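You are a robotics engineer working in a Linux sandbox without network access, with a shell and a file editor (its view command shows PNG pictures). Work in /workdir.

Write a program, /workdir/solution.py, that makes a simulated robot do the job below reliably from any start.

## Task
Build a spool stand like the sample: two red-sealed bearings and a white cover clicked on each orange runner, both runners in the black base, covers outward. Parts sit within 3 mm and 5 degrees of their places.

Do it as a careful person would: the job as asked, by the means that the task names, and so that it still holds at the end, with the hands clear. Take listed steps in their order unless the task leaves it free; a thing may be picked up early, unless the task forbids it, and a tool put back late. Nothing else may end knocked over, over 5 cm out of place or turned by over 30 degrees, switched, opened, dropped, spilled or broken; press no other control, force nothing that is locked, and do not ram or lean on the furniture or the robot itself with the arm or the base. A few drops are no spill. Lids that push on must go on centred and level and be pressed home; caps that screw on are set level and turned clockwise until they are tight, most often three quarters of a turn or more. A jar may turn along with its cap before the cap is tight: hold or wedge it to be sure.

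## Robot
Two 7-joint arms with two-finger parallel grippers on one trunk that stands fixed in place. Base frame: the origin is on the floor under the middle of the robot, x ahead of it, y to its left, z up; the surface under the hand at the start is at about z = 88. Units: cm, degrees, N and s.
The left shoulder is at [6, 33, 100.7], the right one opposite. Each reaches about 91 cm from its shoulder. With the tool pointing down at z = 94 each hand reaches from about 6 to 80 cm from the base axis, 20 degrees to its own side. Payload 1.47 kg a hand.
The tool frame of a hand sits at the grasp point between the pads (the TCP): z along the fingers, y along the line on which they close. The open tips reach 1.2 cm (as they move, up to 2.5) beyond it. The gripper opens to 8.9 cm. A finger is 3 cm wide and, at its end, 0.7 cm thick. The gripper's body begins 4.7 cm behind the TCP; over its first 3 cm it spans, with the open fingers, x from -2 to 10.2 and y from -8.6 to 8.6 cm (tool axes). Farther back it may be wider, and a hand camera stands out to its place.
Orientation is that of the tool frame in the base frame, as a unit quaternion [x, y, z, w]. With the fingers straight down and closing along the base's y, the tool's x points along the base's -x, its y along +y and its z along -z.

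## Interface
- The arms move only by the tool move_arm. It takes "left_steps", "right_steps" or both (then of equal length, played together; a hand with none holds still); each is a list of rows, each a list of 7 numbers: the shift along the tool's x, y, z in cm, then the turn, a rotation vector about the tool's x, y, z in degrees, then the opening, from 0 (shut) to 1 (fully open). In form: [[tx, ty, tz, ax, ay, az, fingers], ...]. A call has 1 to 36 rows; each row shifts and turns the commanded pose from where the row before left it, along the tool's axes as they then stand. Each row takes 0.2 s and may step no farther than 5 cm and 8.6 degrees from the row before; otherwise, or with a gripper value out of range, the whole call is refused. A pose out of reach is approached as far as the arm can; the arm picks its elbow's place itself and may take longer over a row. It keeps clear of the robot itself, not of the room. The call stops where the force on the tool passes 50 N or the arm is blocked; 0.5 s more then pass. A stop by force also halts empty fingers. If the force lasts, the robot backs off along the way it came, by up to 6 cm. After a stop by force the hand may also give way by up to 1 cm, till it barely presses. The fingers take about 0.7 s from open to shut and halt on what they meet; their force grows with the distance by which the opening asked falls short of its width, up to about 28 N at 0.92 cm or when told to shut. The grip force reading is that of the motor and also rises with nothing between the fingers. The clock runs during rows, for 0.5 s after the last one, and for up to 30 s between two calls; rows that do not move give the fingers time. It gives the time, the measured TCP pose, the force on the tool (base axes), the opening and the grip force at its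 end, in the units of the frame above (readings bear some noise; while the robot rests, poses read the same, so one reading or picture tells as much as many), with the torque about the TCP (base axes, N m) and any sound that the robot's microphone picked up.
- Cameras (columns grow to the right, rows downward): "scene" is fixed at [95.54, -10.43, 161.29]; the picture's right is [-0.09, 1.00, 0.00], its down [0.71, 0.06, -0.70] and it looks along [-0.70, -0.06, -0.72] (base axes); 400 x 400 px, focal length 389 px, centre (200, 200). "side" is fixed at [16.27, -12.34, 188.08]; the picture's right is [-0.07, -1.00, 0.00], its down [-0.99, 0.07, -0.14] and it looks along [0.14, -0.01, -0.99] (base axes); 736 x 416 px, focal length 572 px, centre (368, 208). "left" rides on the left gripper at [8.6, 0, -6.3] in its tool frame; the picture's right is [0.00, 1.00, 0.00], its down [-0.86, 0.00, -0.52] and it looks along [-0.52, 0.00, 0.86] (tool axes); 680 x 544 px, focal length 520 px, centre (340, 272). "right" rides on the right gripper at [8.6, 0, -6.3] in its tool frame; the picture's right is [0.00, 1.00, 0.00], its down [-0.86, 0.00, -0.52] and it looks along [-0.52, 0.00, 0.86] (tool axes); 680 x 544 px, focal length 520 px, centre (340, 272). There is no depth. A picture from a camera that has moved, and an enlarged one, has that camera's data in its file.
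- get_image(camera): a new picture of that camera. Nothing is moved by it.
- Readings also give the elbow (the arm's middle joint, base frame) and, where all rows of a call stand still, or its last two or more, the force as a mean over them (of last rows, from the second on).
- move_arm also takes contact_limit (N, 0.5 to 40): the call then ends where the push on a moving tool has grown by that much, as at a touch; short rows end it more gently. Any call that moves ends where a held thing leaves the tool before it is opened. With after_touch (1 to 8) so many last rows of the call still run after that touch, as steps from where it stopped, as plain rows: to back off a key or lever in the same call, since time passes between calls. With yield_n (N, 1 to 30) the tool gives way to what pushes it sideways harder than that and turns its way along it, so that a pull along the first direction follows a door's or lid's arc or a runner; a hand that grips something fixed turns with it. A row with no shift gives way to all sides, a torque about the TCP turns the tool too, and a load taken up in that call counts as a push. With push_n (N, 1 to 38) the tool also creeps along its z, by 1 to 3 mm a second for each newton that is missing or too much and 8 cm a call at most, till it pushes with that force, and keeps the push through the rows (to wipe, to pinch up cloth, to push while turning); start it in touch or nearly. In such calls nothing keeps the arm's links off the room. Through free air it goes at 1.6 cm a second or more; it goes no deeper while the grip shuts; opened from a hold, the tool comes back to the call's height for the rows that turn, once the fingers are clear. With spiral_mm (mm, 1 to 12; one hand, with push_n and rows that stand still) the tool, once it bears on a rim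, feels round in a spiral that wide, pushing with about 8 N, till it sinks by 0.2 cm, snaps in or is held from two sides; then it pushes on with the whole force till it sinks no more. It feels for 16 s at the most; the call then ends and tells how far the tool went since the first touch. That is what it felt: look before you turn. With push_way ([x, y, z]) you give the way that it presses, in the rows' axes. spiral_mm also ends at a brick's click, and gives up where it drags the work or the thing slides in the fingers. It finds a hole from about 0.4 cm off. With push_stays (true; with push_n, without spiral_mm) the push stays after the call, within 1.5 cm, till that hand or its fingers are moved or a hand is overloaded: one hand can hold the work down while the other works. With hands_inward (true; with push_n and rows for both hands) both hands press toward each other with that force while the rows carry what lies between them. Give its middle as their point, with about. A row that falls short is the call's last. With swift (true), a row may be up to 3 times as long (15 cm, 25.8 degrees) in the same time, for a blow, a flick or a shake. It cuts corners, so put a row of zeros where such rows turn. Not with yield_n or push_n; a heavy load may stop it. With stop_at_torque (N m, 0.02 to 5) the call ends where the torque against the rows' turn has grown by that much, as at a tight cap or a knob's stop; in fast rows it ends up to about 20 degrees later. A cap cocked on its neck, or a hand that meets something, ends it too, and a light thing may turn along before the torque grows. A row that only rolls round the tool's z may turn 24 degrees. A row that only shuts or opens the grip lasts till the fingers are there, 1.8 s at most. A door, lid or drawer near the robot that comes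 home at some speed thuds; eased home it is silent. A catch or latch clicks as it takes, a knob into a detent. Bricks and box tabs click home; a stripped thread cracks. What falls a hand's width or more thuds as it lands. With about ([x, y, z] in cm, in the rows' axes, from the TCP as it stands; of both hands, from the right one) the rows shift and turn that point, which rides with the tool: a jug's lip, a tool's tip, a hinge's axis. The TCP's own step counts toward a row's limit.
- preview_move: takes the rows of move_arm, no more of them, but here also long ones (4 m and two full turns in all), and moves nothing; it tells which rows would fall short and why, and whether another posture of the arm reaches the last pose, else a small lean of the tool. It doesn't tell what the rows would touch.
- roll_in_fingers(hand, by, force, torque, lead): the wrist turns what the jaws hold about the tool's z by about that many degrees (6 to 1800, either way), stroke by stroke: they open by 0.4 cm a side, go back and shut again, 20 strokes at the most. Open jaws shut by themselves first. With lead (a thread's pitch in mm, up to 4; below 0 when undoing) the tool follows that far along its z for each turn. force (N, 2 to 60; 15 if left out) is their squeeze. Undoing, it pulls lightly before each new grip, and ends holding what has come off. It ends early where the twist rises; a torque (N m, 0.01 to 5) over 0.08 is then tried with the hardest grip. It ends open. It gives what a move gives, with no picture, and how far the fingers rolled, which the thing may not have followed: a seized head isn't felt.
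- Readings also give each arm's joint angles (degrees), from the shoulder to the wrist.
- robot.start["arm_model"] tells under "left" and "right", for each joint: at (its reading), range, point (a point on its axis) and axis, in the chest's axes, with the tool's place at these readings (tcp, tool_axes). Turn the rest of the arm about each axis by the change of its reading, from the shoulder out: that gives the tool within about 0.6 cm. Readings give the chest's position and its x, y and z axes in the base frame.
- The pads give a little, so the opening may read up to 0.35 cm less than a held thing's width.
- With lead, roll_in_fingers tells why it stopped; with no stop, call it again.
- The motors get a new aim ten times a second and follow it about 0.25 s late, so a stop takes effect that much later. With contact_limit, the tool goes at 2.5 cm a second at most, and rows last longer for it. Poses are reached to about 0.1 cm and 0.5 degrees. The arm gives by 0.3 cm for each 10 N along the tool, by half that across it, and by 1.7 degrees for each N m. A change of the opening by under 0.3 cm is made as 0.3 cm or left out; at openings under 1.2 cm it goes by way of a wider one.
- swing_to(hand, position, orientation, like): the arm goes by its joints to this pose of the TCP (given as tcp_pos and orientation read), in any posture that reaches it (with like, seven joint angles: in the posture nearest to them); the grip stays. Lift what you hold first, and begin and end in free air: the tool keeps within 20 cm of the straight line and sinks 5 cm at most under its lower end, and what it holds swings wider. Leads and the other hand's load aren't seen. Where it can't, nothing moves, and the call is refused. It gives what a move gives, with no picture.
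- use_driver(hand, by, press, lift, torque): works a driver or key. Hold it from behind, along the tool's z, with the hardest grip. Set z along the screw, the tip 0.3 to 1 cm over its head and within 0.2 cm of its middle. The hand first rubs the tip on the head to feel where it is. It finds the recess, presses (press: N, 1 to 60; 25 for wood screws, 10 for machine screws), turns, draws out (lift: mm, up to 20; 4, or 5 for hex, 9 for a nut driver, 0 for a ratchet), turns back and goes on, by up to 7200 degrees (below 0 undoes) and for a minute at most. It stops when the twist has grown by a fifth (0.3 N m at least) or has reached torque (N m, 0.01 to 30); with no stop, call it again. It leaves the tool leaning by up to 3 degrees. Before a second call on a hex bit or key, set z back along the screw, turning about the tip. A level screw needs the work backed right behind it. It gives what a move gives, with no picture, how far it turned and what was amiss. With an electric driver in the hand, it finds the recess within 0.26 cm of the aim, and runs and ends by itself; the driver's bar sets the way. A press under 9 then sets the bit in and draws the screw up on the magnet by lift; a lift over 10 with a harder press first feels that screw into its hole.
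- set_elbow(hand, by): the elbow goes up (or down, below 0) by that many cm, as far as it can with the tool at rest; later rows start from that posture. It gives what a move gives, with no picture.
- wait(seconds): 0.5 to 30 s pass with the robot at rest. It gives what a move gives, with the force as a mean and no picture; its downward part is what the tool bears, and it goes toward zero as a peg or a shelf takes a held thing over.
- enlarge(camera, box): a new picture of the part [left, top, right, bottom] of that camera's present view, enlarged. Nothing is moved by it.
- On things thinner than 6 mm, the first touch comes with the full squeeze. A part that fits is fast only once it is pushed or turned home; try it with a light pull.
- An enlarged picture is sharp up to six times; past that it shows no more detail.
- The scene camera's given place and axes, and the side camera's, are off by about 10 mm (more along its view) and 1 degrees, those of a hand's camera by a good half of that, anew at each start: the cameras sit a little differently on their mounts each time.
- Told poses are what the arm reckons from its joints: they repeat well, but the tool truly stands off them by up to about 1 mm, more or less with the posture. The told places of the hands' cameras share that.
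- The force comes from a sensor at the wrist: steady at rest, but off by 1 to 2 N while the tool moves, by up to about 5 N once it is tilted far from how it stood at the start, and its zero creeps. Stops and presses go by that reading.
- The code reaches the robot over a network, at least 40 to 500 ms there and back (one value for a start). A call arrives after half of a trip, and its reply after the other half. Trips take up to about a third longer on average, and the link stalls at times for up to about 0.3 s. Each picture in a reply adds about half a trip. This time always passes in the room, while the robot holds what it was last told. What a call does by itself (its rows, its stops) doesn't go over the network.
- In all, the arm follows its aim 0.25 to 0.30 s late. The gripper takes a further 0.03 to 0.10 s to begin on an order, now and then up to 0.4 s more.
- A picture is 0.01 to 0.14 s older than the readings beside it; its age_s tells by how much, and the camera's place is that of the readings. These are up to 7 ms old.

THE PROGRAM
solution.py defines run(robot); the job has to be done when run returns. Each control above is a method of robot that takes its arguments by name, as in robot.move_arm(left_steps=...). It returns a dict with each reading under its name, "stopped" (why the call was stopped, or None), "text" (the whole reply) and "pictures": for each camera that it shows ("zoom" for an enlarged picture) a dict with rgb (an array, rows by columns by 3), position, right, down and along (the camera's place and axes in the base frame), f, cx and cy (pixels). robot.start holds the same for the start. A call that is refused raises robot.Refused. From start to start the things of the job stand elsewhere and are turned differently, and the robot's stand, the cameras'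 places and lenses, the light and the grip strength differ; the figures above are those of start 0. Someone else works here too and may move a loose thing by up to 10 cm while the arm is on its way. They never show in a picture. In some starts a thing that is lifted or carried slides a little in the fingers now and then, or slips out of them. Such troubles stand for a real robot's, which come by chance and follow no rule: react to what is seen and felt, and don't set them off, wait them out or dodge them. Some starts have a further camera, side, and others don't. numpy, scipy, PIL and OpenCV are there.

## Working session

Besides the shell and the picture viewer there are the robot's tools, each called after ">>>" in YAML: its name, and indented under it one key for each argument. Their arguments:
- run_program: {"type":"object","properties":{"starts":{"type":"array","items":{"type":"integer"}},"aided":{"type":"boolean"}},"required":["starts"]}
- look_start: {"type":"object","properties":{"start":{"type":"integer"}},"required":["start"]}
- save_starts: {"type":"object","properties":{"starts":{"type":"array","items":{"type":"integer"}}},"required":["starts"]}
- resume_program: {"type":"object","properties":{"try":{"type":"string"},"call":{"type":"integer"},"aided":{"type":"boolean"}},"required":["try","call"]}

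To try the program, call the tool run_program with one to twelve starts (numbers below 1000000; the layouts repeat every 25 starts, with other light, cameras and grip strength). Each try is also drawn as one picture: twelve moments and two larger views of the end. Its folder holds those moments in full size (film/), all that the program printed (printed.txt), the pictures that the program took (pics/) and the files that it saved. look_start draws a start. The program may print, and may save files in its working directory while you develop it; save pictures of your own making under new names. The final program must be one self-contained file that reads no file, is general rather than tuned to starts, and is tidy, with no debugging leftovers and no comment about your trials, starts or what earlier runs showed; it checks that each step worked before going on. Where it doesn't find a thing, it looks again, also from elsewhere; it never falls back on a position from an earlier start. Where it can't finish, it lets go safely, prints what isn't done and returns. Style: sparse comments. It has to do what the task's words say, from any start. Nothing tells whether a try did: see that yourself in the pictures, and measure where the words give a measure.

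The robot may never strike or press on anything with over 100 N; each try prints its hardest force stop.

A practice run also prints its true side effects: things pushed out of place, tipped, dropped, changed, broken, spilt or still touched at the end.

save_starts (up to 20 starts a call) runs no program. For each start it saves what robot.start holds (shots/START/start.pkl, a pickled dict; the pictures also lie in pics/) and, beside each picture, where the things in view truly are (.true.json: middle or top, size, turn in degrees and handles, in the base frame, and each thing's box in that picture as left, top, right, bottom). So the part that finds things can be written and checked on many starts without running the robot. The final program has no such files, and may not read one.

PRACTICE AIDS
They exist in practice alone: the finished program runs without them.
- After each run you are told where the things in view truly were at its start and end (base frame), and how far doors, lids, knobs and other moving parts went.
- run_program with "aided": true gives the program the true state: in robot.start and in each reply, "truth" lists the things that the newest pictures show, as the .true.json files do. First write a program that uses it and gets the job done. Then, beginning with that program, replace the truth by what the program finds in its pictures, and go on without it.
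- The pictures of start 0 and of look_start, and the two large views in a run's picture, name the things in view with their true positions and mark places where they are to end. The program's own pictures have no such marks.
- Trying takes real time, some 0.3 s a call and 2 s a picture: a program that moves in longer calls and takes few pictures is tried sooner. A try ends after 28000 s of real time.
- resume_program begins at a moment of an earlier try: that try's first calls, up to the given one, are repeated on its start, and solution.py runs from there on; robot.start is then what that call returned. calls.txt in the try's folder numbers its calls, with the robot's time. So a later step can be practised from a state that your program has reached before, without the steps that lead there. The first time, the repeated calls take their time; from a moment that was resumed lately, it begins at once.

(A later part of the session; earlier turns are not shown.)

```bash
cd /workdir && wc -l src/*.py && cat src/a_geom.py src/b_vision.py
```

```text
  220 src/a_geom.py
  288 src/b_vision.py
  245 src/c_arm.py
  160 src/d_table.py
  381 src/e_job.py
  352 src/f_build.py
   75 src/z_dev.py
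 1721 total
"""Builds a spool stand: bearings and a cover on each runner, both runners upright in the base.

Units are cm, degrees and N. Poses are 4 x 4 matrices in the robot's base frame.
"""
import functools
import itertools

import cv2
import numpy as np
from scipy import ndimage
from scipy.optimize import least_squares
from scipy.spatial import ConvexHull
from scipy.spatial.distance import cdist
from scipy.spatial.transform import Rotation

inv = np.linalg.inv
norm = np.linalg.norm


class Trouble(Exception):
    """A step did not work."""


# ---------------------------------------------------------------- poses

def frame(rotation=np.eye(3), origin=(0, 0, 0)):
    pose = np.eye(4)
    pose[:3, :3], pose[:3, 3] = rotation, origin
    return pose


def shift(x=0.0, y=0.0, z=0.0):
    return frame(origin=(x, y, z))


def twist(vector):
    """Pose from a shift and a rotation vector."""
    return frame(cv2.Rodrigues(np.radians(np.asarray(vector[3:], float)))[0], vector[:3])


def turn(x=0.0, y=0.0, z=0.0):
    return twist((0, 0, 0, x, y, z))


def rotvec(pose):
    return Rotation.from_matrix(pose[:3, :3]).as_rotvec(degrees=True)


def apply(pose, points):
    return np.asarray(points, float) @ pose[:3, :3].T + pose[:3, 3]


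def raised(pose, by):
    return shift(z=by) @ pose


def heading(vector):
    return np.degrees(np.arctan2(vector[1], vector[0]))


def wrap(angle):
    return (angle + 180) % 360 - 180


def angle_between(a, b):
    return np.degrees(np.arctan2(norm(np.cross(a, b)), np.dot(a, b)))


DOWN = turn(y=180)
UP = np.array([0.0, 0.0, 1.0])
TABLE = 88.0


# ---------------------------------------------------------------- shapes of the parts
# Runner and cover: x along the part, y from the edge that meets the base, z out of the lower face.

PLATE, WIDTH, TONGUE, PEG_TOP, COVER_SEAT, RIB = 0.8, 3.68, 1.15, 2.2, 1.6, 0.3
AXLES, MIDDLE_PEG = ((-4.215, 2.95), (4.215, 2.95)), (0.0, 1.1)
BEARING_RADIUS, BEARING_HEIGHT, BEARING_SEAT = 1.1, 0.7, 0.85
BASE_HEIGHT, SLOT_OFFSET = 1.5, 1.35
THICKNESS = COVER_SEAT + PLATE + RIB


def circle(centre, radius, count=24):
    angles = np.arange(count) * 2 * np.pi / count
    return np.asarray(centre) + radius * np.c_[np.cos(angles), np.sin(angles)]


def rectangle(x0, x1, y0, y1):
    return np.array([(x0, y0), (x1, y0), (x1, y1), (x0, y1)], float)


def level(outline, z):
    return np.c_[outline, np.full(len(outline), z)]


def prism(outline, z0, z1):
    return np.vstack([level(outline, z0), level(outline, z1)])


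class Shape:
    """Convex solids, and closed curves on their faces, each with its colour."""

    def __init__(self, solids, marks=()):
        self.solids, self.marks = list(solids), list(marks)
        self.points = np.vstack([points for _, points in self.solids])
        self.centre = (self.points.min(0) + self.points.max(0)) / 2

    def at(self, pose):
        return Shape([(colour, apply(pose, points)) for colour, points in self.solids],
                     [(colour, apply(pose, points), pose[:3, :3] @ face, side)
                      for colour, points, face, side in self.marks])

    def plain(self):
        return Shape(('steel', points) for _, points in self.solids)

    def __add__(self, other):
        return Shape(self.solids + other.solids, self.marks + other.marks)


def plate_outline():
    half = np.array([(5.6, 0), (5.6, 2.25), (5.42, 2.99), (4.9, 3.5), (4.43, WIDTH)])
    return np.vstack([half, half[::-1] * (-1, 1)])


def creases(outline, z0, z1):
    return [('crease', level(outline, z1), UP, 1), ('crease', level(outline, z0), -UP, 1)]


def runner_shape():
    tongue = np.vstack([prism(rectangle(-2.5, 2.5, 0.15 - TONGUE, 0.3), 0, PLATE),
                        prism(rectangle(-2.35, 2.35, -TONGUE, 0), 0.15, PLATE - 0.15)])
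    pegs = [np.vstack([prism(circle(at, 0.38), PLATE, PEG_TOP - 0.12), level(circle(at, 0.3), PEG_TOP)])
            for at in (*AXLES, MIDDLE_PEG)]
    block = prism(rectangle(-2.58, 2.58, 0.2, 1.98), PLATE, COVER_SEAT)
    return Shape([('orange', points) for points in (prism(plate_outline(), 0, PLATE), tongue, block, *pegs)],
                 creases(plate_outline(), 0, PLATE))


def cover_shape():
    rib = prism(rectangle(-2.3, 2.3, 2.0, 2.3), PLATE, PLATE + RIB)
    holes = [('hole', level(circle(at, 0.4), z), face, 1)
             for at in (*AXLES, MIDDLE_PEG) for z, face in ((PLATE, UP), (0, -UP))]
    return Shape([('white', prism(plate_outline(), 0, PLATE)), ('white', rib)],
                 holes + creases(plate_outline(), 0, PLATE))


def bearing_shape():
    seals = [('red', level(circle((0, 0), radius, 48), z), face, side)
             for radius, side in ((0.915, 1), (0.595, -1)) for z, face in ((BEARING_HEIGHT, UP), (0, -UP))]
    return Shape([('steel', prism(circle((0, 0), BEARING_RADIUS), 0, BEARING_HEIGHT))], seals)


def base_shape():
    corners = np.vstack([circle(at, 0.6, 16) for at in rectangle(-5.6, 5.6, -3.4, 3.4)])
    slots = [level(rectangle(-2.53, 2.53, y - 0.42, y + 0.42), BASE_HEIGHT) for y in (-SLOT_OFFSET, SLOT_OFFSET)]
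    return Shape([('black', prism(corners, 0, BASE_HEIGHT))], [('hole', slot, UP, 1) for slot in slots])


SHAPES = {'runner': runner_shape(), 'cover': cover_shape(), 'bearing': bearing_shape(), 'base': base_shape()}


class Part:
    """A loose part, with whatever has been mounted on it."""

    def __init__(self, kind, pose=None):
        self.kind, self.pose = kind, pose
        self.mounted = {}
        self.fastened = self.lost = self.fallen = False
        self.search = 0.25 if kind == 'bearing' else 1.0

    @property
    def shape(self):
        return sum((part.shape.at(SEATS[seat]) for seat, part in self.mounted.items()), SHAPES[self.kind])

    @property
    def centre(self):
        return apply(self.pose, SHAPES[self.kind].centre)

    @property
    def rests(self):
        """The ways in which it may lie."""
        if self.kind == 'bearing' or not self.fallen:
            return [np.eye(4)]
        return [turn(x=angle) for angle in ((0, 180, 90, -90) if self.fastened else (0, 180))]

    def fall(self):
        self.lost = self.fallen = True
        self.pose = shift(*self.centre[:2], TABLE) @ turn(z=heading(self.pose[:3, 0]))

    def limited(self, freedom):
        """A bearing's turn about its own axis does not show."""
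        return np.array(freedom) * (1, 1, 1, 1, 1, self.kind != 'bearing')

    @property
    def colours(self):
        own = {'runner': 'orange', 'cover': 'bright', 'bearing': 'red', 'base': 'black'}[self.kind]
        return (own, 'bright') if 'cover' in self.mounted else (own,)


SEATS = {
    'axle 1': shift(*AXLES[0], BEARING_SEAT),
    'axle 2': shift(*AXLES[1], BEARING_SEAT),
    'cover': shift(z=COVER_SEAT),
    'slot 1': shift(0, PLATE / 2 - SLOT_OFFSET, BASE_HEIGHT) @ turn(x=90),
    'slot 2': turn(z=180) @ shift(0, PLATE / 2 - SLOT_OFFSET, BASE_HEIGHT) @ turn(x=90),
}


def tip_reach(opening):
    """How far the finger tips stand beyond the TCP; the fingers swing on 5.5 cm links."""
    return np.sqrt(5.5 ** 2 - (opening / 2 - 0.9) ** 2) - 3.0


def finger_shape(opening):
    inner, tip = opening / 2, tip_reach(opening)
    return Shape(('steel', prism(rectangle(-1.6, 1.6, side * inner, side * (inner + thick)), -4.0, end))
                 for side in (-1, 1) for thick, end in ((0.75, tip), (1.4, tip - 1.8)))


# ---------------------------------------------------------------- seeing

WOOD = (0.17, 0.24, 4.85)
ON_TABLE = (3, 3, 0.1, 0, 0, 30)
ANYHOW = (3, 3, 1.5, 10, 10, 30)


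def ramp(values, zero, one):
    return np.clip((values - zero) / (one - zero), 0, 1)


class View:
    """A hand camera's picture, with colours judged against the wood of the table."""

    def __init__(self, picture, correction, blockers, wood=WOOD):
        axes = np.column_stack([picture[key] for key in ('right', 'down', 'along')])
        self.told = frame(Rotation.from_matrix(axes).as_matrix(), picture['position'])
        self.pose = self.told @ correction
        self.f, self.middle = picture['f'], np.array([picture['cx'], picture['cy']]) - 0.5
        self.blockers = blockers
        rgb = cv2.GaussianBlur(np.asarray(picture['rgb'], np.float32), (0, 0), 0.8)
        self.size = np.array(rgb.shape[1::-1])
        red, green, blue = cv2.split(rgb + 6)
        tones = np.dstack([np.log(red / green), np.log(green / blue), np.log(green)])
        woody = (abs(tones[..., 0] - 0.19) < 0.13) & (abs(tones[..., 1] - 0.28) < 0.14)
        self.wood = np.median(tones[woody][::7], 0) if woody.mean() > 0.12 else np.float32(wood)
        warm, yellow, light = cv2.split(tones - self.wood)
        grey = ramp(warm + yellow, -0.1, -0.26)
        self.likeness = {
            'orange': ramp(warm, 0.15, 0.35) * ramp(yellow, -0.02, 0.1),
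            'red': ramp(warm - yellow, 0.2, 0.4) * ramp(yellow, 0.08, -0.02),
            'white': grey * ramp(light, -1.25, -0.95),
            'black': np.maximum(grey * ramp(light, -0.2, -0.5), ramp(light, -0.6, -0.9)),
            'bright': grey * ramp(light, -0.45, -0.2),
            'wood': ramp(abs(warm - 0.03), 0.14, 0.08) * ramp(abs(yellow - 0.03), 0.18, 0.1) * (light > -1.1),
        }
        self.lit = light > -0.65
        # Linear mixes that vanish on the surroundings, so that shadows do not shift an edge.
        self.signal = {
            'orange': red - np.exp(self.wood[0]) * green,
            'red': red - green,
            'white': blue - 0.7 * np.exp(-self.wood[0] - self.wood[1]) * red,
            'black': -40 * np.log(red),
            'hole': -40 * np.log(green),
            'crease': 40 * np.log(red),
        }

    def project(self, points, camera=None):
        local = apply(inv(self.pose if camera is None else camera), points)
        return self.middle + self.f * local[..., :2] / np.maximum(local[..., 2:], 0.5)

    def on_plane(self, pixels, z):
        rays = np.c_[(pixels - self.middle) / self.f, np.ones(len(pixels))] @ self.pose[:3, :3].T
        return self.pose[:3, 3] + rays * (z - self.pose[2, 3]) / np.minimum(rays[:, 2:], -0.05)

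    def scale(self, point):
        return self.f / max(apply(inv(self.pose), point)[2], 1.0)

    def inside(self, pixels, margin=0):
        return np.all((pixels >= margin) & (pixels <= self.size - 1 - margin), -1)

    def mask(self, shape):
        mask = np.zeros(self.size[::-1], np.uint8)
        for _, points in shape.solids:
            cv2.fillConvexPoly(mask, cv2.convexHull(np.rint(self.project(points)).astype(np.int32)), 1)
        return mask > 0

    def sample(self, image, pixels):
        pixels = np.asarray(pixels, np.float32)
        grid = pixels.reshape(len(pixels), -1, 2)
        values = cv2.remap(image, grid, None, cv2.INTER_LINEAR, borderMode=cv2.BORDER_REPLICATE)
        return values.reshape(pixels.shape[:-1])


def along_curve(points, pixels, spacing):
    """Evenly spread points of a closed convex curve, and the outward normals of its picture."""
    sides = np.roll(pixels, -1, 0) - pixels
    lengths = norm(sides, axis=1) + 1e-9
    ends = np.cumsum(lengths)
    count = max(int(ends[-1] / spacing), 12)
    places = (np.arange(count) + 0.5) * ends[-1] / count
    side = np.searchsorted(ends, places)
    rest = ((ends[side] - places) / lengths[side])[:, None]
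    sense = np.sign(np.sum(pixels[:, 0] * sides[:, 1] - pixels[:, 1] * sides[:, 0]))
    normals = sense * sides[side, ::-1] * (1, -1) / lengths[side, None]
    return points[side] * rest + np.roll(points, -1, 0)[side] * (1 - rest), normals


def first_hits(view, solids, pixels):
    """For each pixel's ray, the depth and the colour of the nearest solid."""
    rays = np.c_[(pixels - view.middle) / view.f, np.ones(len(pixels))]
    depth, colours = np.full(len(pixels), np.inf), np.full(len(pixels), '', 'U6')
    to_camera = inv(view.pose)
    for colour, points in solids:
        faces = ConvexHull(apply(to_camera, points)).equations
        slope = rays @ faces[:, :3].T
        cut = -faces[:, 3] / np.where(abs(slope) < 1e-9, 1e-9, slope)
        enter, leave = np.where(slope < 0, cut, 0).max(1), np.where(slope >= 0, cut, np.inf).min(1)
        hit = (enter < leave) & (enter < depth)
        depth[hit], colours[hit] = enter[hit], colour
    return depth, colours


def visible_edges(view, shape, pose, fine=True):
    """Points of the shape at which the picture should change colour: points, normals, colours."""
    placed = shape.at(pose)
    spacing = np.clip(0.12 * view.scale(placed.centre), 2.5, 8)
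    curves = []
    for colour, points in placed.solids:
        if colour != 'steel':
            pixels = view.project(points)
            hull = cv2.convexHull(pixels.astype(np.float32), returnPoints=False)[:, 0]
            curves.append((*along_curve(points[hull], pixels[hull], spacing), colour))
    for colour, points, face, side in placed.marks:
        if (fine or colour == 'red') and angle_between(face, view.pose[:3, 3] - points[0]) < 68:
            points, normals = along_curve(points, view.project(points), 0.7 * spacing)
            curves.append((points, side * normals, colour))
    if not curves:
        return np.zeros((0, 3)), np.zeros((0, 2)), np.zeros(0, 'U6')
    points, normals = (np.vstack([curve[i] for curve in curves]) for i in (0, 1))
    colours = np.concatenate([[colour] * len(spread) for spread, _, colour in curves])
    pixels = view.project(points)
    probes = np.vstack([pixels + reach * normals for reach in (-2, 1, 3, 7)])
    depth, behind = (a.reshape(4, -1) for a in first_hits(view, placed.solids + view.blockers.solids, probes))
    hidden = (depth < apply(inv(view.pose), points)[:, 2] - 0.3) & (behind != colours)
    blends = (behind[1:] == colours) | ((behind[1:] == 'steel') & (colours == 'white'))
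    keep = view.inside(pixels, 5) & ~hidden[:3].any(0) & ~blends[:2].any(0)
    # A side face that shows only as a thin strip has two edges that cannot be told apart.
    crease, same = colours == 'crease', behind[1:] == behind[0]
    strip = crease & same[0] & ~same[2]
    beside = (cdist(pixels, pixels[strip]) < 8) & (normals @ normals[strip].T > 0.95)
    keep &= ~beside.any(1) & (~crease | same.all(0))
    return apply(inv(pose), points[keep]), normals[keep], colours[keep]


def find_edges(view, pixels, normals, colours, reach):
    """How far along each normal the picture's edge lies; NaN where there is none."""
    steps = np.arange(-int(reach) - 6, int(reach) + 6.1, 0.5)
    offsets = np.full(len(pixels), np.nan)
    for colour in set(colours):
        rows = np.flatnonzero(colours == colour)
        lines = pixels[rows, None] + steps[:, None] * normals[rows, None]
        across = normals[rows, None, ::-1] * (1.5, -1.5)
        signal = sum(view.sample(view.signal[colour], lines + k * across) for k in (-1, 0, 1)) / 3
        fall = -ndimage.gaussian_filter1d(signal, 1.5, axis=1, order=1)
        if colour == 'crease':
            fall = abs(fall)
        if colour in ('hole', 'crease'):
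            near, seen = np.broadcast_to(abs(steps) <= min(reach, 5), fall.shape), True
        else:
            likeness = view.sample(view.likeness[colour], lines)
            change = ndimage.correlate1d(likeness, np.r_[np.ones(8), 0, -np.ones(8)] / 8, axis=1, mode='nearest')
            score = change * (abs(steps) <= reach) * (1 - 0.3 * abs(steps) / reach)
            near, seen = abs(steps - steps[score.argmax(1), None]) <= 3, score.max(1) > 0.25
        peak = np.where(near, fall, -np.inf).argmax(1)
        before, top, after = (fall[np.arange(len(rows)), peak + k] for k in (-1, 0, 1))
        found = seen & (top >= before) & (top >= after) & (top > 0.5)
        exact = steps[peak] + 0.25 * (after - before) / np.maximum(2 * top - before - after, 1e-6)
        offsets[rows[found]] = exact[found]
    return offsets


class Fit:
    """The pose at which a shape's edges match a picture.

    freedom gives the expected error of the guess along and about `axes`; 0 holds that part fixed.
    """

    def __init__(self, view, shape, guess, freedom=ON_TABLE, axes=np.eye(3), search=1.0):
        self.view, self.shape, self.pose, self.score, self.count = view, shape, guess, 0.0, 0
        pivot = frame(axes, apply(guess, shape.centre))
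        local, freedom = inv(pivot) @ guess, np.array(freedom, float)
        scale = view.scale(pivot[:3, 3])
        state = np.zeros(6)

        def posed(values):
            return pivot @ twist(values * freedom) @ local

        for part in (1, 0.7, 0.35, 0.15, 0, 0) if search else (0, 0, 0):
            reach = max(part * search * scale, 4)
            points, normals, colours = visible_edges(view, shape, posed(state), reach < 6 and part < 0.3)
            if len(points) < 12:
                return
            pixels = view.project(apply(posed(state), points))
            offsets = find_edges(view, pixels, normals, colours, reach)
            seen = np.isfinite(offsets)
            if seen.sum() < 10:
                return
            points, normals, targets = points[seen], normals[seen], (pixels + offsets[:, None] * normals)[seen]

            def misses(values):
                return np.sum((view.project(apply(posed(values), points)) - targets) * normals, 1)

            miss = misses(state)
            slopes = np.column_stack([(misses(state + 1e-3 * unit) - miss) / 1e-3 for unit in np.eye(6)])
            for softness in (1, 0.5, 0.3, 0.2, 0.15):
                weighted = slopes.T * 0.3 / (1 + (miss / (softness * reach)) ** 2) * (4 / reach) ** 2
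                state -= np.linalg.solve(weighted @ slopes + np.eye(6), weighted @ miss + state)
                miss = misses(state)
        close = abs(miss) < max(1.3, 0.035 * scale)
        weights = np.where(colours == 'crease', 0.3, 1.0)
        self.pose, self.count, self.score = posed(state), int(close.sum()), weights[seen][close].sum() / weights.sum()
        self.points, self.normals, self.targets = points[close], normals[close], targets[close]

    def merit(self):
        return self.score * min(self.count, 40)

    def convincing(self, least=0.6):
        """Most of the shape is in view, its edges match and its faces have the right colours."""
        if self.score < least:
            return False
        view, placed = self.view, self.shape.at(self.pose)
        pixels = np.argwhere(view.mask(placed))[::11, ::-1]
        free = ~view.mask(view.blockers)[pixels[:, 1], pixels[:, 0]]
        if free.mean() * view.inside(view.project(placed.points)).mean() < 0.5 or self.count < 30:
            return False
        colours = first_hits(view, placed.solids + view.blockers.solids, pixels)[1]
        return all(view.sample(view.likeness[colour], pixels[colours == colour]).mean() > 0.55
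                   for colour in ('orange', 'white', 'black') if np.mean(colours == colour) > 0.15)

    def stands_alone(self):
        """There is mostly wood around it, so it is no piece of something bigger."""
        view, placed = self.view, self.shape.at(self.pose)
        gap = ndimage.distance_transform_edt(~view.mask(placed)) / view.scale(placed.centre)
        around = (gap > 0.35) & (gap < 1.1) & ~view.mask(view.blockers)
        return around.any() and view.likeness['wood'][around].mean() > 0.65


def best_fit(view, shape, guesses, freedom=ON_TABLE, axes=np.eye(3), search=1.0):
    best = max((Fit(view, shape, guess, freedom, axes, search) for guess in guesses), key=Fit.merit)
    if 0.3 < best.score < 0.8:
        nearby = [best.pose @ shift(*step) for step in circle((0, 0), 0.2, 4)]
        best = max([best] + [Fit(view, shape, guess, freedom, axes, 0) for guess in nearby], key=Fit.merit)
    return best


def blobs(view, colours, known):
    """Pixel lists of the patches that have one of these colours and belong to no known shape."""
    mask = np.uint8((sum(view.likeness[colour] for colour in colours) > 0.5) & ~view.mask(sum(known, view.blockers)))
    if colours == ('red',):
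        mask = cv2.morphologyEx(mask, cv2.MORPH_CLOSE, np.ones((7, 7)))
    else:
        mask = cv2.morphologyEx(mask, cv2.MORPH_OPEN, np.ones((7, 7)))
    count, labels, stats, _ = cv2.connectedComponentsWithStats(mask)
    return [np.argwhere(labels == i)[:, ::-1] for i in range(1, count) if stats[i, cv2.CC_STAT_AREA] > 15]


def detect(view, part, table, freedom=ON_TABLE, rest=np.eye(4), known=()):
    """Fits of all things in the picture that look like this part lying on the table."""
    shape, found = part.shape, []
    lying = apply(rest, shape.points)
    low, high = lying.min(0), lying.max(0)
    middle, length = (low + high) / 2, high[0] - low[0]
    for pixels in blobs(view, part.colours, known):
        spots = view.on_plane(pixels, table + 0.75 * (high[2] - low[2]))[:, :2]
        spread, directions = np.linalg.eigh(np.cov(spots.T))
        if not 0.55 * length < np.sqrt(12 * spread[1]) < 1.3 * length:
            continue
        yaw = heading(directions[:, 1])
        guesses = [shift(*spots.mean(0), table) @ turn(z=yaw) @ shift(-middle[0], -middle[1], -low[2]) @ rest
                   for yaw in {'bearing': (0,), 'base': (yaw,)}.get(part.kind, (yaw, yaw + 180))]
        fit = best_fit(view, shape, guesses, part.limited(freedom), search=part.search)
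        if fit.convincing():
            found.append(fit)
    return found


def detect_loose(view, table, freedom):
    return [(kind, fit) for kind in SHAPES for fit in detect(view, Part(kind), table, freedom)
            if kind == 'bearing' or fit.stands_alone()]


def camera_correction(groups, table):
    """The camera's offset on its mount, from fits of resting parts seen from several sides."""
    def misses(values):
        result = []
        for fits, (x, y, yaw) in zip(groups, values[6:].reshape(-1, 3)):
            pose = shift(x, y, table - fits[0].pose[2, 3]) @ fits[0].pose @ turn(z=yaw)
            for fit in fits:
                flip = turn(z=180 * (pose[:3, 0] @ fit.pose[:3, 0] < 0))
                pixels = fit.view.project(apply(pose @ flip, fit.points), fit.view.told @ twist(values[:6]))
                result.append(np.sum((pixels - fit.targets) * fit.normals, 1))
        return np.concatenate(result + [0.1 * values])

    solved = least_squares(misses, np.zeros(6 + 3 * len(groups)), loss='soft_l1')
    return twist(solved.x[:6]), np.percentile(abs(solved.fun), 90)
```

```bash
cd /workdir && cat src/c_arm.py src/d_table.py
```

```text
# ---------------------------------------------------------------- the arms

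FULL_OPENING = 8.9
ELBOW_HOUSING = 12.0


class Chain:
    """Kinematics of one arm, for postures with the elbow up."""

    def __init__(self, start, side):
        model = start['arm_model'][side]
        chest = frame(np.transpose(start['chest axes']), start['chest position'])
        self.at, self.range = np.array(model['at']), np.array(model['range'])
        self.points, self.axes = apply(chest, model['point']), np.array(model['axis']) @ chest[:3, :3].T
        self.tool = chest @ frame(np.transpose(model['tool_axes']), model['tcp'])
        self.shoulder = self.points[0]
        self.roll_sense = np.sign(self.axes[6] @ self.tool[:3, 2])
        self.span = norm(self.points[3] - self.shoulder) + norm(self.points[4] - self.points[3])
        wrist = apply(inv(self.tool), self.points[5])
        self.wrist_back, self.wrist_side = -wrist[2], norm(wrist[:2])

    def forward(self, joints):
        pose, points, axes = np.eye(4), [], []
        for angle, point, axis in zip(joints - self.at, self.points, self.axes):
            points.append(apply(pose, point))
            axes.append(pose[:3, :3] @ axis)
            rotation = cv2.Rodrigues(np.radians(angle) * axis)[0]
            pose = pose @ frame(rotation, point - rotation @ point)
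        return pose @ self.tool, np.array(points), np.array(axes)

    def step(self, joints, goal, lean=None):
        """The least change of the joints toward the goal; with lean, the elbow goes that far to the left."""
        pose, points, axes = self.forward(joints)
        miss = np.r_[goal[:3, 3] - pose[:3, 3], 30 * np.radians(rotvec(goal @ inv(pose)))]
        slopes = np.vstack([np.cross(axes, pose[:3, 3] - points).T, 30 * axes.T])
        if lean is not None:
            left = self.leftward(points)
            miss = np.r_[miss, lean - (points[3] - self.shoulder) @ left]
            slopes = np.vstack([slopes, np.cross(axes, points[3] - points) @ left * (np.arange(7) < 3)])
        change = np.degrees(slopes.T @ np.linalg.solve(slopes @ slopes.T + 0.5 * np.eye(len(miss)), miss))
        return joints + change * min(1, 20 / max(abs(change).max(), 1e-9)), norm(miss)

    def leftward(self, points):
        left = np.cross(UP, points[4] - self.shoulder)
        return left / norm(left)

    def solve(self, goal, lean=0):
        bearing = heading(goal[:3, 3] - self.wrist_back * goal[:3, 2] - self.shoulder)
        joints = np.array([bearing * self.axes[0, 2], 15, 0, 70, 0, 55, 0.0])
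        joints[6] = self.roll_sense * lean_and_roll(inv(self.forward(joints)[0]) @ goal)[1]
        for leaning in np.linspace(0, lean, abs(lean) // 2 + 1):
            for _ in range(40):
                joints, miss = self.step(joints, goal, leaning)
                if miss < 0.3:
                    break
            else:
                return None
        joints[6] = wrap(joints[6])
        return joints

    def awkwardness(self, joints, way):
        """How far, at worst along the way, the elbow sticks out sideways or a joint nears its limit."""
        worst = 0.0
        for goal in way:
            for _ in range(2):
                joints, _ = self.step(joints, goal)
            _, points, axes = self.forward(joints)
            housing = points[3] - ELBOW_HOUSING * axes[3]
            outside = abs(housing[1]) - abs(self.shoulder[1]) - ELBOW_HOUSING - 1
            leaning = abs((points[3] - self.shoulder) @ self.leftward(points)) - 19
            bent = (abs(joints - self.range.mean(1)) - np.ptp(self.range, 1) / 2 + 12).max()
            worst = max(worst, outside, leaning / 4, bent / 5, (abs(joints[2]) - 125) / 20)
        return worst

    def slack(self, goal):
        """How far the arm is from being stretched."""
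        shoulder = apply(inv(goal), self.shoulder)
        return self.span - np.hypot(norm(shoulder[:2]) - self.wrist_side, shoulder[2] + self.wrist_back)

    def strain(self, goal):
        """0 for an easy pose, about 1 near a limit of the arm, infinite beyond it."""
        slack, outward = self.slack(goal), goal[:3, 3] - self.shoulder
        if slack < 1 or norm(outward[:2]) < 20:
            return np.inf
        roll = abs(wrap(heading(goal[:3, 0]) - heading(outward)))
        if goal[2, 2] > -0.995:
            joints = self.solve(goal)
            if joints is None or joints[5] < 18 or np.any(abs(joints - self.range.mean(1)) > np.ptp(self.range, 1) / 2 - 10):
                return np.inf
            roll = abs(joints[6])
        return ramp(slack, 3, 1) + ramp(roll, 110, 155) + roll / 900 if roll < 155 else np.inf


def lean_and_roll(step):
    """Splits a turn into the lean of the z axis (a rotation vector) and the roll about it."""
    axis = np.cross(UP, step[:3, 2])
    lean = axis / max(norm(axis), 1e-9) * angle_between(UP, step[:3, 2])
    return lean, heading((turn(*-lean) @ step)[:3, 0])


def straight_way(start, goal, pace, extra_roll=0):
    lean, roll = lean_and_roll(inv(start) @ goal)
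    roll, way = roll + extra_roll, goal[:3, 3] - start[:3, 3]
    count = int(max(norm(way) / pace, np.hypot(norm(lean), roll) / 8)) + 1
    return [shift(*(t * way)) @ start @ turn(*(t * lean)) @ turn(z=t * roll) for t in np.linspace(0, 1, count + 1)]


class Link:
    """The robot, and its latest readings."""

    def __init__(self, robot):
        self.robot, self.readings, self.snaps = robot, dict(robot.start), 0

    def __call__(self, control, **arguments):
        try:
            reply = getattr(self.robot, control)(**arguments)
        except self.robot.Refused as refusal:
            raise Trouble(f'{control} was refused: {refusal}') from None
        self.readings.update(reply)
        self.snaps += 'snap' in str(reply.get('heard'))
        return reply


class Arm:
    def __init__(self, link, side):
        self.link, self.side = link, side
        self.sign = 1 if side == 'left' else -1
        self.chain = Chain(link.readings, side)
        self.aim, self.asked_opening = self.pose, FULL_OPENING
        self.correction, self.wood, self.table = np.eye(4), WOOD, TABLE
        self.load = self.hold = self.load_width = None

    def read(self, name):
        return np.array(self.link.readings[f'{self.side}_{name}'], float)

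    @property
    def pose(self):
        return frame(Rotation.from_quat(self.read('orientation')).as_matrix(), self.read('tcp_pos'))

    @property
    def opening(self):
        return float(self.read('grip_width'))

    @property
    def fingers(self):
        return finger_shape(self.opening).at(self.pose)

    def play(self, steps, **options):
        rows = [[*map(float, step), self.asked_opening / FULL_OPENING] for step in steps]
        for first in range(0, len(rows), 36):
            reply = self.link('move_arm', **{f'{self.side}_steps': rows[first:first + 36]}, **options)
            if reply['stopped']:
                break
        return reply

    def way_to(self, goal, pace=3.5, start=None):
        """Poses on a straight line, rolling the way that the last joint allows."""
        start = self.aim if start is None else start
        roll, joints = lean_and_roll(inv(start) @ goal)[1], self.chain.solve(goal)
        extra = 0
        if joints is not None and abs(roll) > 15:
            needed = self.chain.roll_sense * (joints[6] - self.read('joint angles')[6])
            extra = 360 * round((needed - roll) / 360)
        return straight_way(start, goal, pace, extra)

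    def move(self, goal, pace=3.5, settle=0, touch=None):
        """Goes to the goal; with touch, only until the push has grown by that many newtons."""
        way = self.way_to(goal, pace)
        steps = [np.r_[step[:3, 3], rotvec(step)] for step in (inv(a) @ b for a, b in zip(way, way[1:]))]
        reply = self.play(steps + [np.zeros(6)] * settle, **({'contact_limit': touch} if touch else {}))
        miss = inv(goal) @ self.pose
        if not reply['stopped'] and norm(self.read('wrist_force')) > 4:
            self.aim = goal
        elif reply['stopped'] or norm(miss[:3, 3]) > 0.25 or norm(rotvec(miss)) > 1.5:
            self.aim = self.pose
        else:
            self.aim = goal @ twist(0.6 * np.r_[miss[:3, 3], rotvec(miss)])
        if self.load:
            self.check_load()
        if not touch and (reply['stopped'] or norm(miss[:3, 3]) > 2.5):
            raise Trouble(f'the {self.side} arm fell short: {reply["stopped"]}')
        return reply

    def better_posture(self, way):
        """Joint angles at the way's start from which it is less awkward to follow, or None."""
        now = self.chain.awkwardness(self.read('joint angles'), way)
        if now < 0.3:
            return None
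        postures = [self.chain.solve(way[0], lean) for lean in (6, 0, 11, 16, -6)]
        costed = [(self.chain.awkwardness(joints, way), joints) for joints in postures
                  if joints is not None and abs(joints[6] - self.read('joint angles')[6]) < 150]
        cost, joints = min(costed, key=lambda option: option[0], default=(np.inf, None))
        return joints if cost < now - 0.25 else None

    def swing(self, pose, joints):
        reply = self.link('swing_to', hand=self.side, position=pose[:3, 3].tolist(), like=joints.tolist(),
                          orientation=Rotation.from_matrix(pose[:3, :3]).as_quat().tolist())
        self.aim = self.pose
        if self.load:
            self.check_load()
        if reply['stopped']:
            raise Trouble(f'the {self.side} arm fell short: {reply["stopped"]}')

    def approach(self, goal, pace=0.5, settle=0):
        """Goes to a goal near other things, slowly enough to stop at a touch."""
        if self.move(goal, pace, settle, touch=7)['stopped'] and norm((self.pose - goal)[:3, 3]) > 0.25:
            raise Trouble(f'the {self.side} hand met something on its way')

    def move_exactly(self, goal):
        for _ in range(3):
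            self.move(goal, pace=1.5, settle=2)
            miss = inv(goal) @ self.pose
            if norm(miss[:2, 3]) < 0.06 and abs(miss[2, 3]) < 0.12 and norm(rotvec(miss)) < 0.5:
                return

    def back_off(self, distance):
        self.move(self.aim @ shift(z=-distance), pace=1.5)

    def set_opening(self, opening):
        opening = float(np.clip(opening, 0, FULL_OPENING))
        if abs(opening - self.asked_opening) > 0.05:
            self.asked_opening = opening
            self.play([np.zeros(6)])

    def take(self, part, hold, width):
        self.set_opening(width - 1.2)
        if abs(self.opening - width + 0.05) > 0.4:
            found = self.opening
            self.set_opening(width + 1.0)
            raise Trouble(f'the fingers shut to {found:.1f} cm on a {part.kind} of {width:.1f} cm')
        self.load, self.hold, self.load_width = part, hold, self.opening

    def check_load(self):
        part = self.load
        part.pose = self.pose @ self.hold
        if self.opening < self.load_width - 0.6:
            self.load = None
            part.fall()
            raise Trouble(f'a {part.kind} slipped out of the {self.side} hand')

    def release(self, gap=1.0):
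        self.load = None
        self.set_opening(self.opening + gap)


# ---------------------------------------------------------------- room on the table

@functools.lru_cache(maxsize=64)
def hand_points(opening):
    """Points on the underside of the hand (tool frame), and the room that each should have around it."""
    inner, tip = opening / 2, tip_reach(opening)
    fingers = [(x, side * (inner + out), z) for side in (-1, 1) for x in np.linspace(-1.5, 1.5, 5)
               for out, z in ((0.1, tip), (0.7, tip), (1.3, tip - 1.9), (1.6, tip - 4.5))]
    body = [(x, y, z) for x in (-2.5, 2.5) for y in np.linspace(-inner - 4.4, inner + 4.4, 7) for z in (-4.5, -8)]
    camera = [(x, y, z) for x in (5, 8, 10.8) for y in (-3, 0, 3) for z in (-4.6, -8)]
    wrist = [(x, y, z) for x, y in circle((0, 0), 6.5, 10) for z in (-11, -16, -22)]
    points = np.array(fingers + body + camera + wrist)
    return points, np.arange(len(points)) >= len(fingers)


class Floorplan:
    """Heights over the table top. Space counts as free only where wood has been seen through it."""

    CORNER, CELL, CELLS, TALL = np.array([5.0, -70.0]), 0.25, (420, 520), 12

    def __init__(self):
        self.coarse = np.full((self.CELLS[0] // 4, self.CELLS[1] // 4), self.TALL, np.float32)
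        self.edge = None

    def height(self, point):
        cell = np.floor(point[:2] - self.CORNER).astype(int)
        return self.coarse[tuple(np.clip(cell, 0, np.array(self.coarse.shape) - 1))]

    def carve(self, view, fits, table):
        def disc(radius):
            return cv2.getStructuringElement(cv2.MORPH_ELLIPSE, (2 * radius + 1,) * 2)

        free = np.uint8((view.likeness['wood'] > 0.5) & view.lit)
        free = cv2.morphologyEx(free, cv2.MORPH_OPEN, disc(4))
        for fit in fits:
            free |= cv2.dilate(np.uint8(view.mask(fit.shape.at(fit.pose))), disc(5))
        free = cv2.erode(cv2.dilate(free, disc(6)), disc(9))
        spots = self.CORNER + np.indices(self.coarse.shape).reshape(2, -1).T + 0.5
        for height in range(self.TALL):
            pixels = view.project(level(spots, table + height))
            seen = (view.inside(pixels, 3) & (view.sample(free, pixels) > 0)).reshape(self.coarse.shape)
            self.coarse[seen] = np.minimum(self.coarse[seen], height)
        wood = ndimage.binary_opening(self.coarse == 0, np.ones((3, 9)))
        if wood.any():
            self.edge = self.CORNER[0] + np.percentile(wood.argmax(0)[wood.any(0)], 25)


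class Relief:
    """The floor plan with these shapes standing on it."""

    def __init__(self, plan, shapes):
        self.plan = plan
        self.heights = np.kron(plan.coarse, np.ones((4, 4), np.float32))
        x, y = np.indices(plan.CELLS) * plan.CELL + plan.CORNER[:, None, None]
        self.heights[(self.heights == plan.TALL) & ((x > plan.edge + 40) | (abs(y) > 46))] = 40
        front = int((plan.edge + 2 - plan.CORNER[0]) / plan.CELL)
        self.heights[:front] = 0
        for _, points in sorted((solid for shape in shapes for solid in shape.solids), key=lambda s: s[1][:, 2].max()):
            outline = np.int32(np.column_stack(self.cells(points))[:, ::-1])
            cv2.fillConvexPoly(self.heights, cv2.convexHull(outline.copy()), float(points[:, 2].max() - TABLE))
        self.widened = [cv2.dilate(self.heights, cv2.getStructuringElement(cv2.MORPH_ELLIPSE, (size, size)))
                        for size in (1, 3, 7, 11, 27)]
        bare = self.heights == 0
        bare[:front] = False
        self.distances = ndimage.distance_transform_edt(bare) * plan.CELL

    def cells(self, points):
        cells = np.floor((np.asarray(points)[..., :2] - self.plan.CORNER) / self.plan.CELL).astype(int)
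        return tuple(np.moveaxis(np.clip(cells, 0, np.array(self.plan.CELLS) - 1), -1, 0))

    def room(self, points):
        """Distance from each point to the nearest thing or to the table's edge."""
        return self.distances[self.cells(points)]

    def buried(self, points, widening, above=0.0):
        heights = self.widened[widening][self.cells(points)]
        return (points[:, 2] - TABLE < heights + above) & ((heights > 0) | (points[:, 2] < TABLE - 0.3))

    def crowding(self, tool, opening):
        """0 where the hand has ample room, above 10 where it may touch something."""
        points, bulky = hand_points(opening)
        points = apply(tool, points)
        fingers, body = points[~bulky], points[bulky]
        hits = np.count_nonzero(self.buried(points, 0)) + np.count_nonzero(body[:, 2] < TABLE + 1)
        return ((10 + hits if hits else 0) + 2 * self.buried(fingers, 1).any() + 0.5 * self.buried(fingers, 2).any()
                + 2 * self.buried(body, 3, 0.5).any() + 0.7 * self.buried(body, 4, 0.5).any())

    def passable(self, way, opening, carried):
        points = np.vstack([hand_points(opening)[0], carried])
        return not self.buried(np.vstack([apply(tool, points) for tool in way]), 2, 0.8).any()

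    def free_poses(self, part, gap, yaws):
        """Poses at which the part, resting as it does now, keeps this gap to everything else."""
        centre = shift(*-part.centre[:2]) @ part.pose
        hull = cv2.convexHull(np.float32(apply(centre, part.shape.points)[:, :2]))[:, 0]
        outline = level(np.vstack([along_curve(hull, hull, 1.2)[0], hull / 2]), 0)
        spots = np.argwhere(self.distances[::8, ::8] > gap) * 8 * self.plan.CELL + self.plan.CORNER
        for yaw in yaws:
            fits = self.room(spots[:, None] + apply(turn(z=yaw), outline)[:, :2]).min(1) > gap
            turned = turn(z=yaw) @ centre
            yield from (shift(*spot) @ turned for spot in spots[fits])


# ---------------------------------------------------------------- grips

class Grip:
    """A way to take a resting part: `tool` is the hand's pose in the part's frame."""

    def __init__(self, part, spot, yaw, width, lean=0, cost=0.0):
        self.width, self.lean, self.cost = width, lean, cost + abs(lean) / 12
        self.opening = min(width + 1.1, FULL_OPENING)
        # Leaning fingers meet the part near their lower corner.
        along = 1.3 * np.clip(lean / 20, -1, 1)
        rise = (1.5 - abs(along)) * np.sin(np.radians(abs(lean)))
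        self.tool = (inv(part.pose) @ shift(*spot) @ shift(z=rise) @ turn(z=yaw) @ DOWN @ turn(y=lean)
                     @ shift(along, 0, -tip_reach(width)))


def grips_across(part, places, leans):
    """Grips across a long part, at these distances from its middle."""
    yaw, floor = heading(part.pose[:3, 0]), apply(part.pose, part.shape.points)[:, 2].min()
    flat = shift(*part.pose[:2, 3], floor) @ turn(z=yaw)
    solids = [points for _, points in part.shape.at(inv(flat) @ part.pose).solids]
    for x in places:
        between = np.vstack([s for s in solids if s[:, 0].min() < x + 1.4 and s[:, 0].max() > x - 1.4])
        low, high = between.min(0), between.max(0)
        spot = apply(flat, (x, (low[1] + high[1]) / 2, max(0.15, high[2] - 2.6)))
        for flip, lean in itertools.product((0, 180), leans):
            yield Grip(part, spot, yaw + flip, high[1] - low[1], lean, abs(x) / 4)


def grips_for(part, leans=(0,)):
    if part.kind == 'bearing':
        spot = part.centre + (0, 0, 0.12 - BEARING_HEIGHT / 2)
        return [Grip(part, spot, yaw, 2 * BEARING_RADIUS, lean) for yaw in range(0, 360, 15) for lean in leans]
    grips = list(grips_across(part, (0, -1, 1) if part.kind == 'runner' else (0, -1.2, 1.2, -2.6, 2.6), leans))
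    if part.kind == 'runner' and not part.mounted and part.pose[2, 2] > 0.99:
        block = apply(part.pose, (0, 1.0, PLATE + 0.12))
        grips += [Grip(part, block, heading(part.pose[:3, 1]) + flip, 5.16, lean, 1.0)
                  for flip in (0, 180) for lean in leans]
    return grips


def upright_grip(x, flip):
    """The hand's pose on a finished runner, from its upper edge and across its thickness."""
    return shift(x, 3.6, THICKNESS / 2) @ turn(x=90) @ turn(z=flip)


def cheapest(options, enough=np.inf, most=500):
    """The option of least cost. Each is (first estimate, function giving what comes on top, choice)."""
    best, least = None, enough
    for estimate, rest, choice in sorted(options, key=lambda option: option[0])[:most]:
        if estimate >= least:
            break
        cost = estimate + rest()
        if cost < least:
            best, least = choice, cost
    return best, least
```

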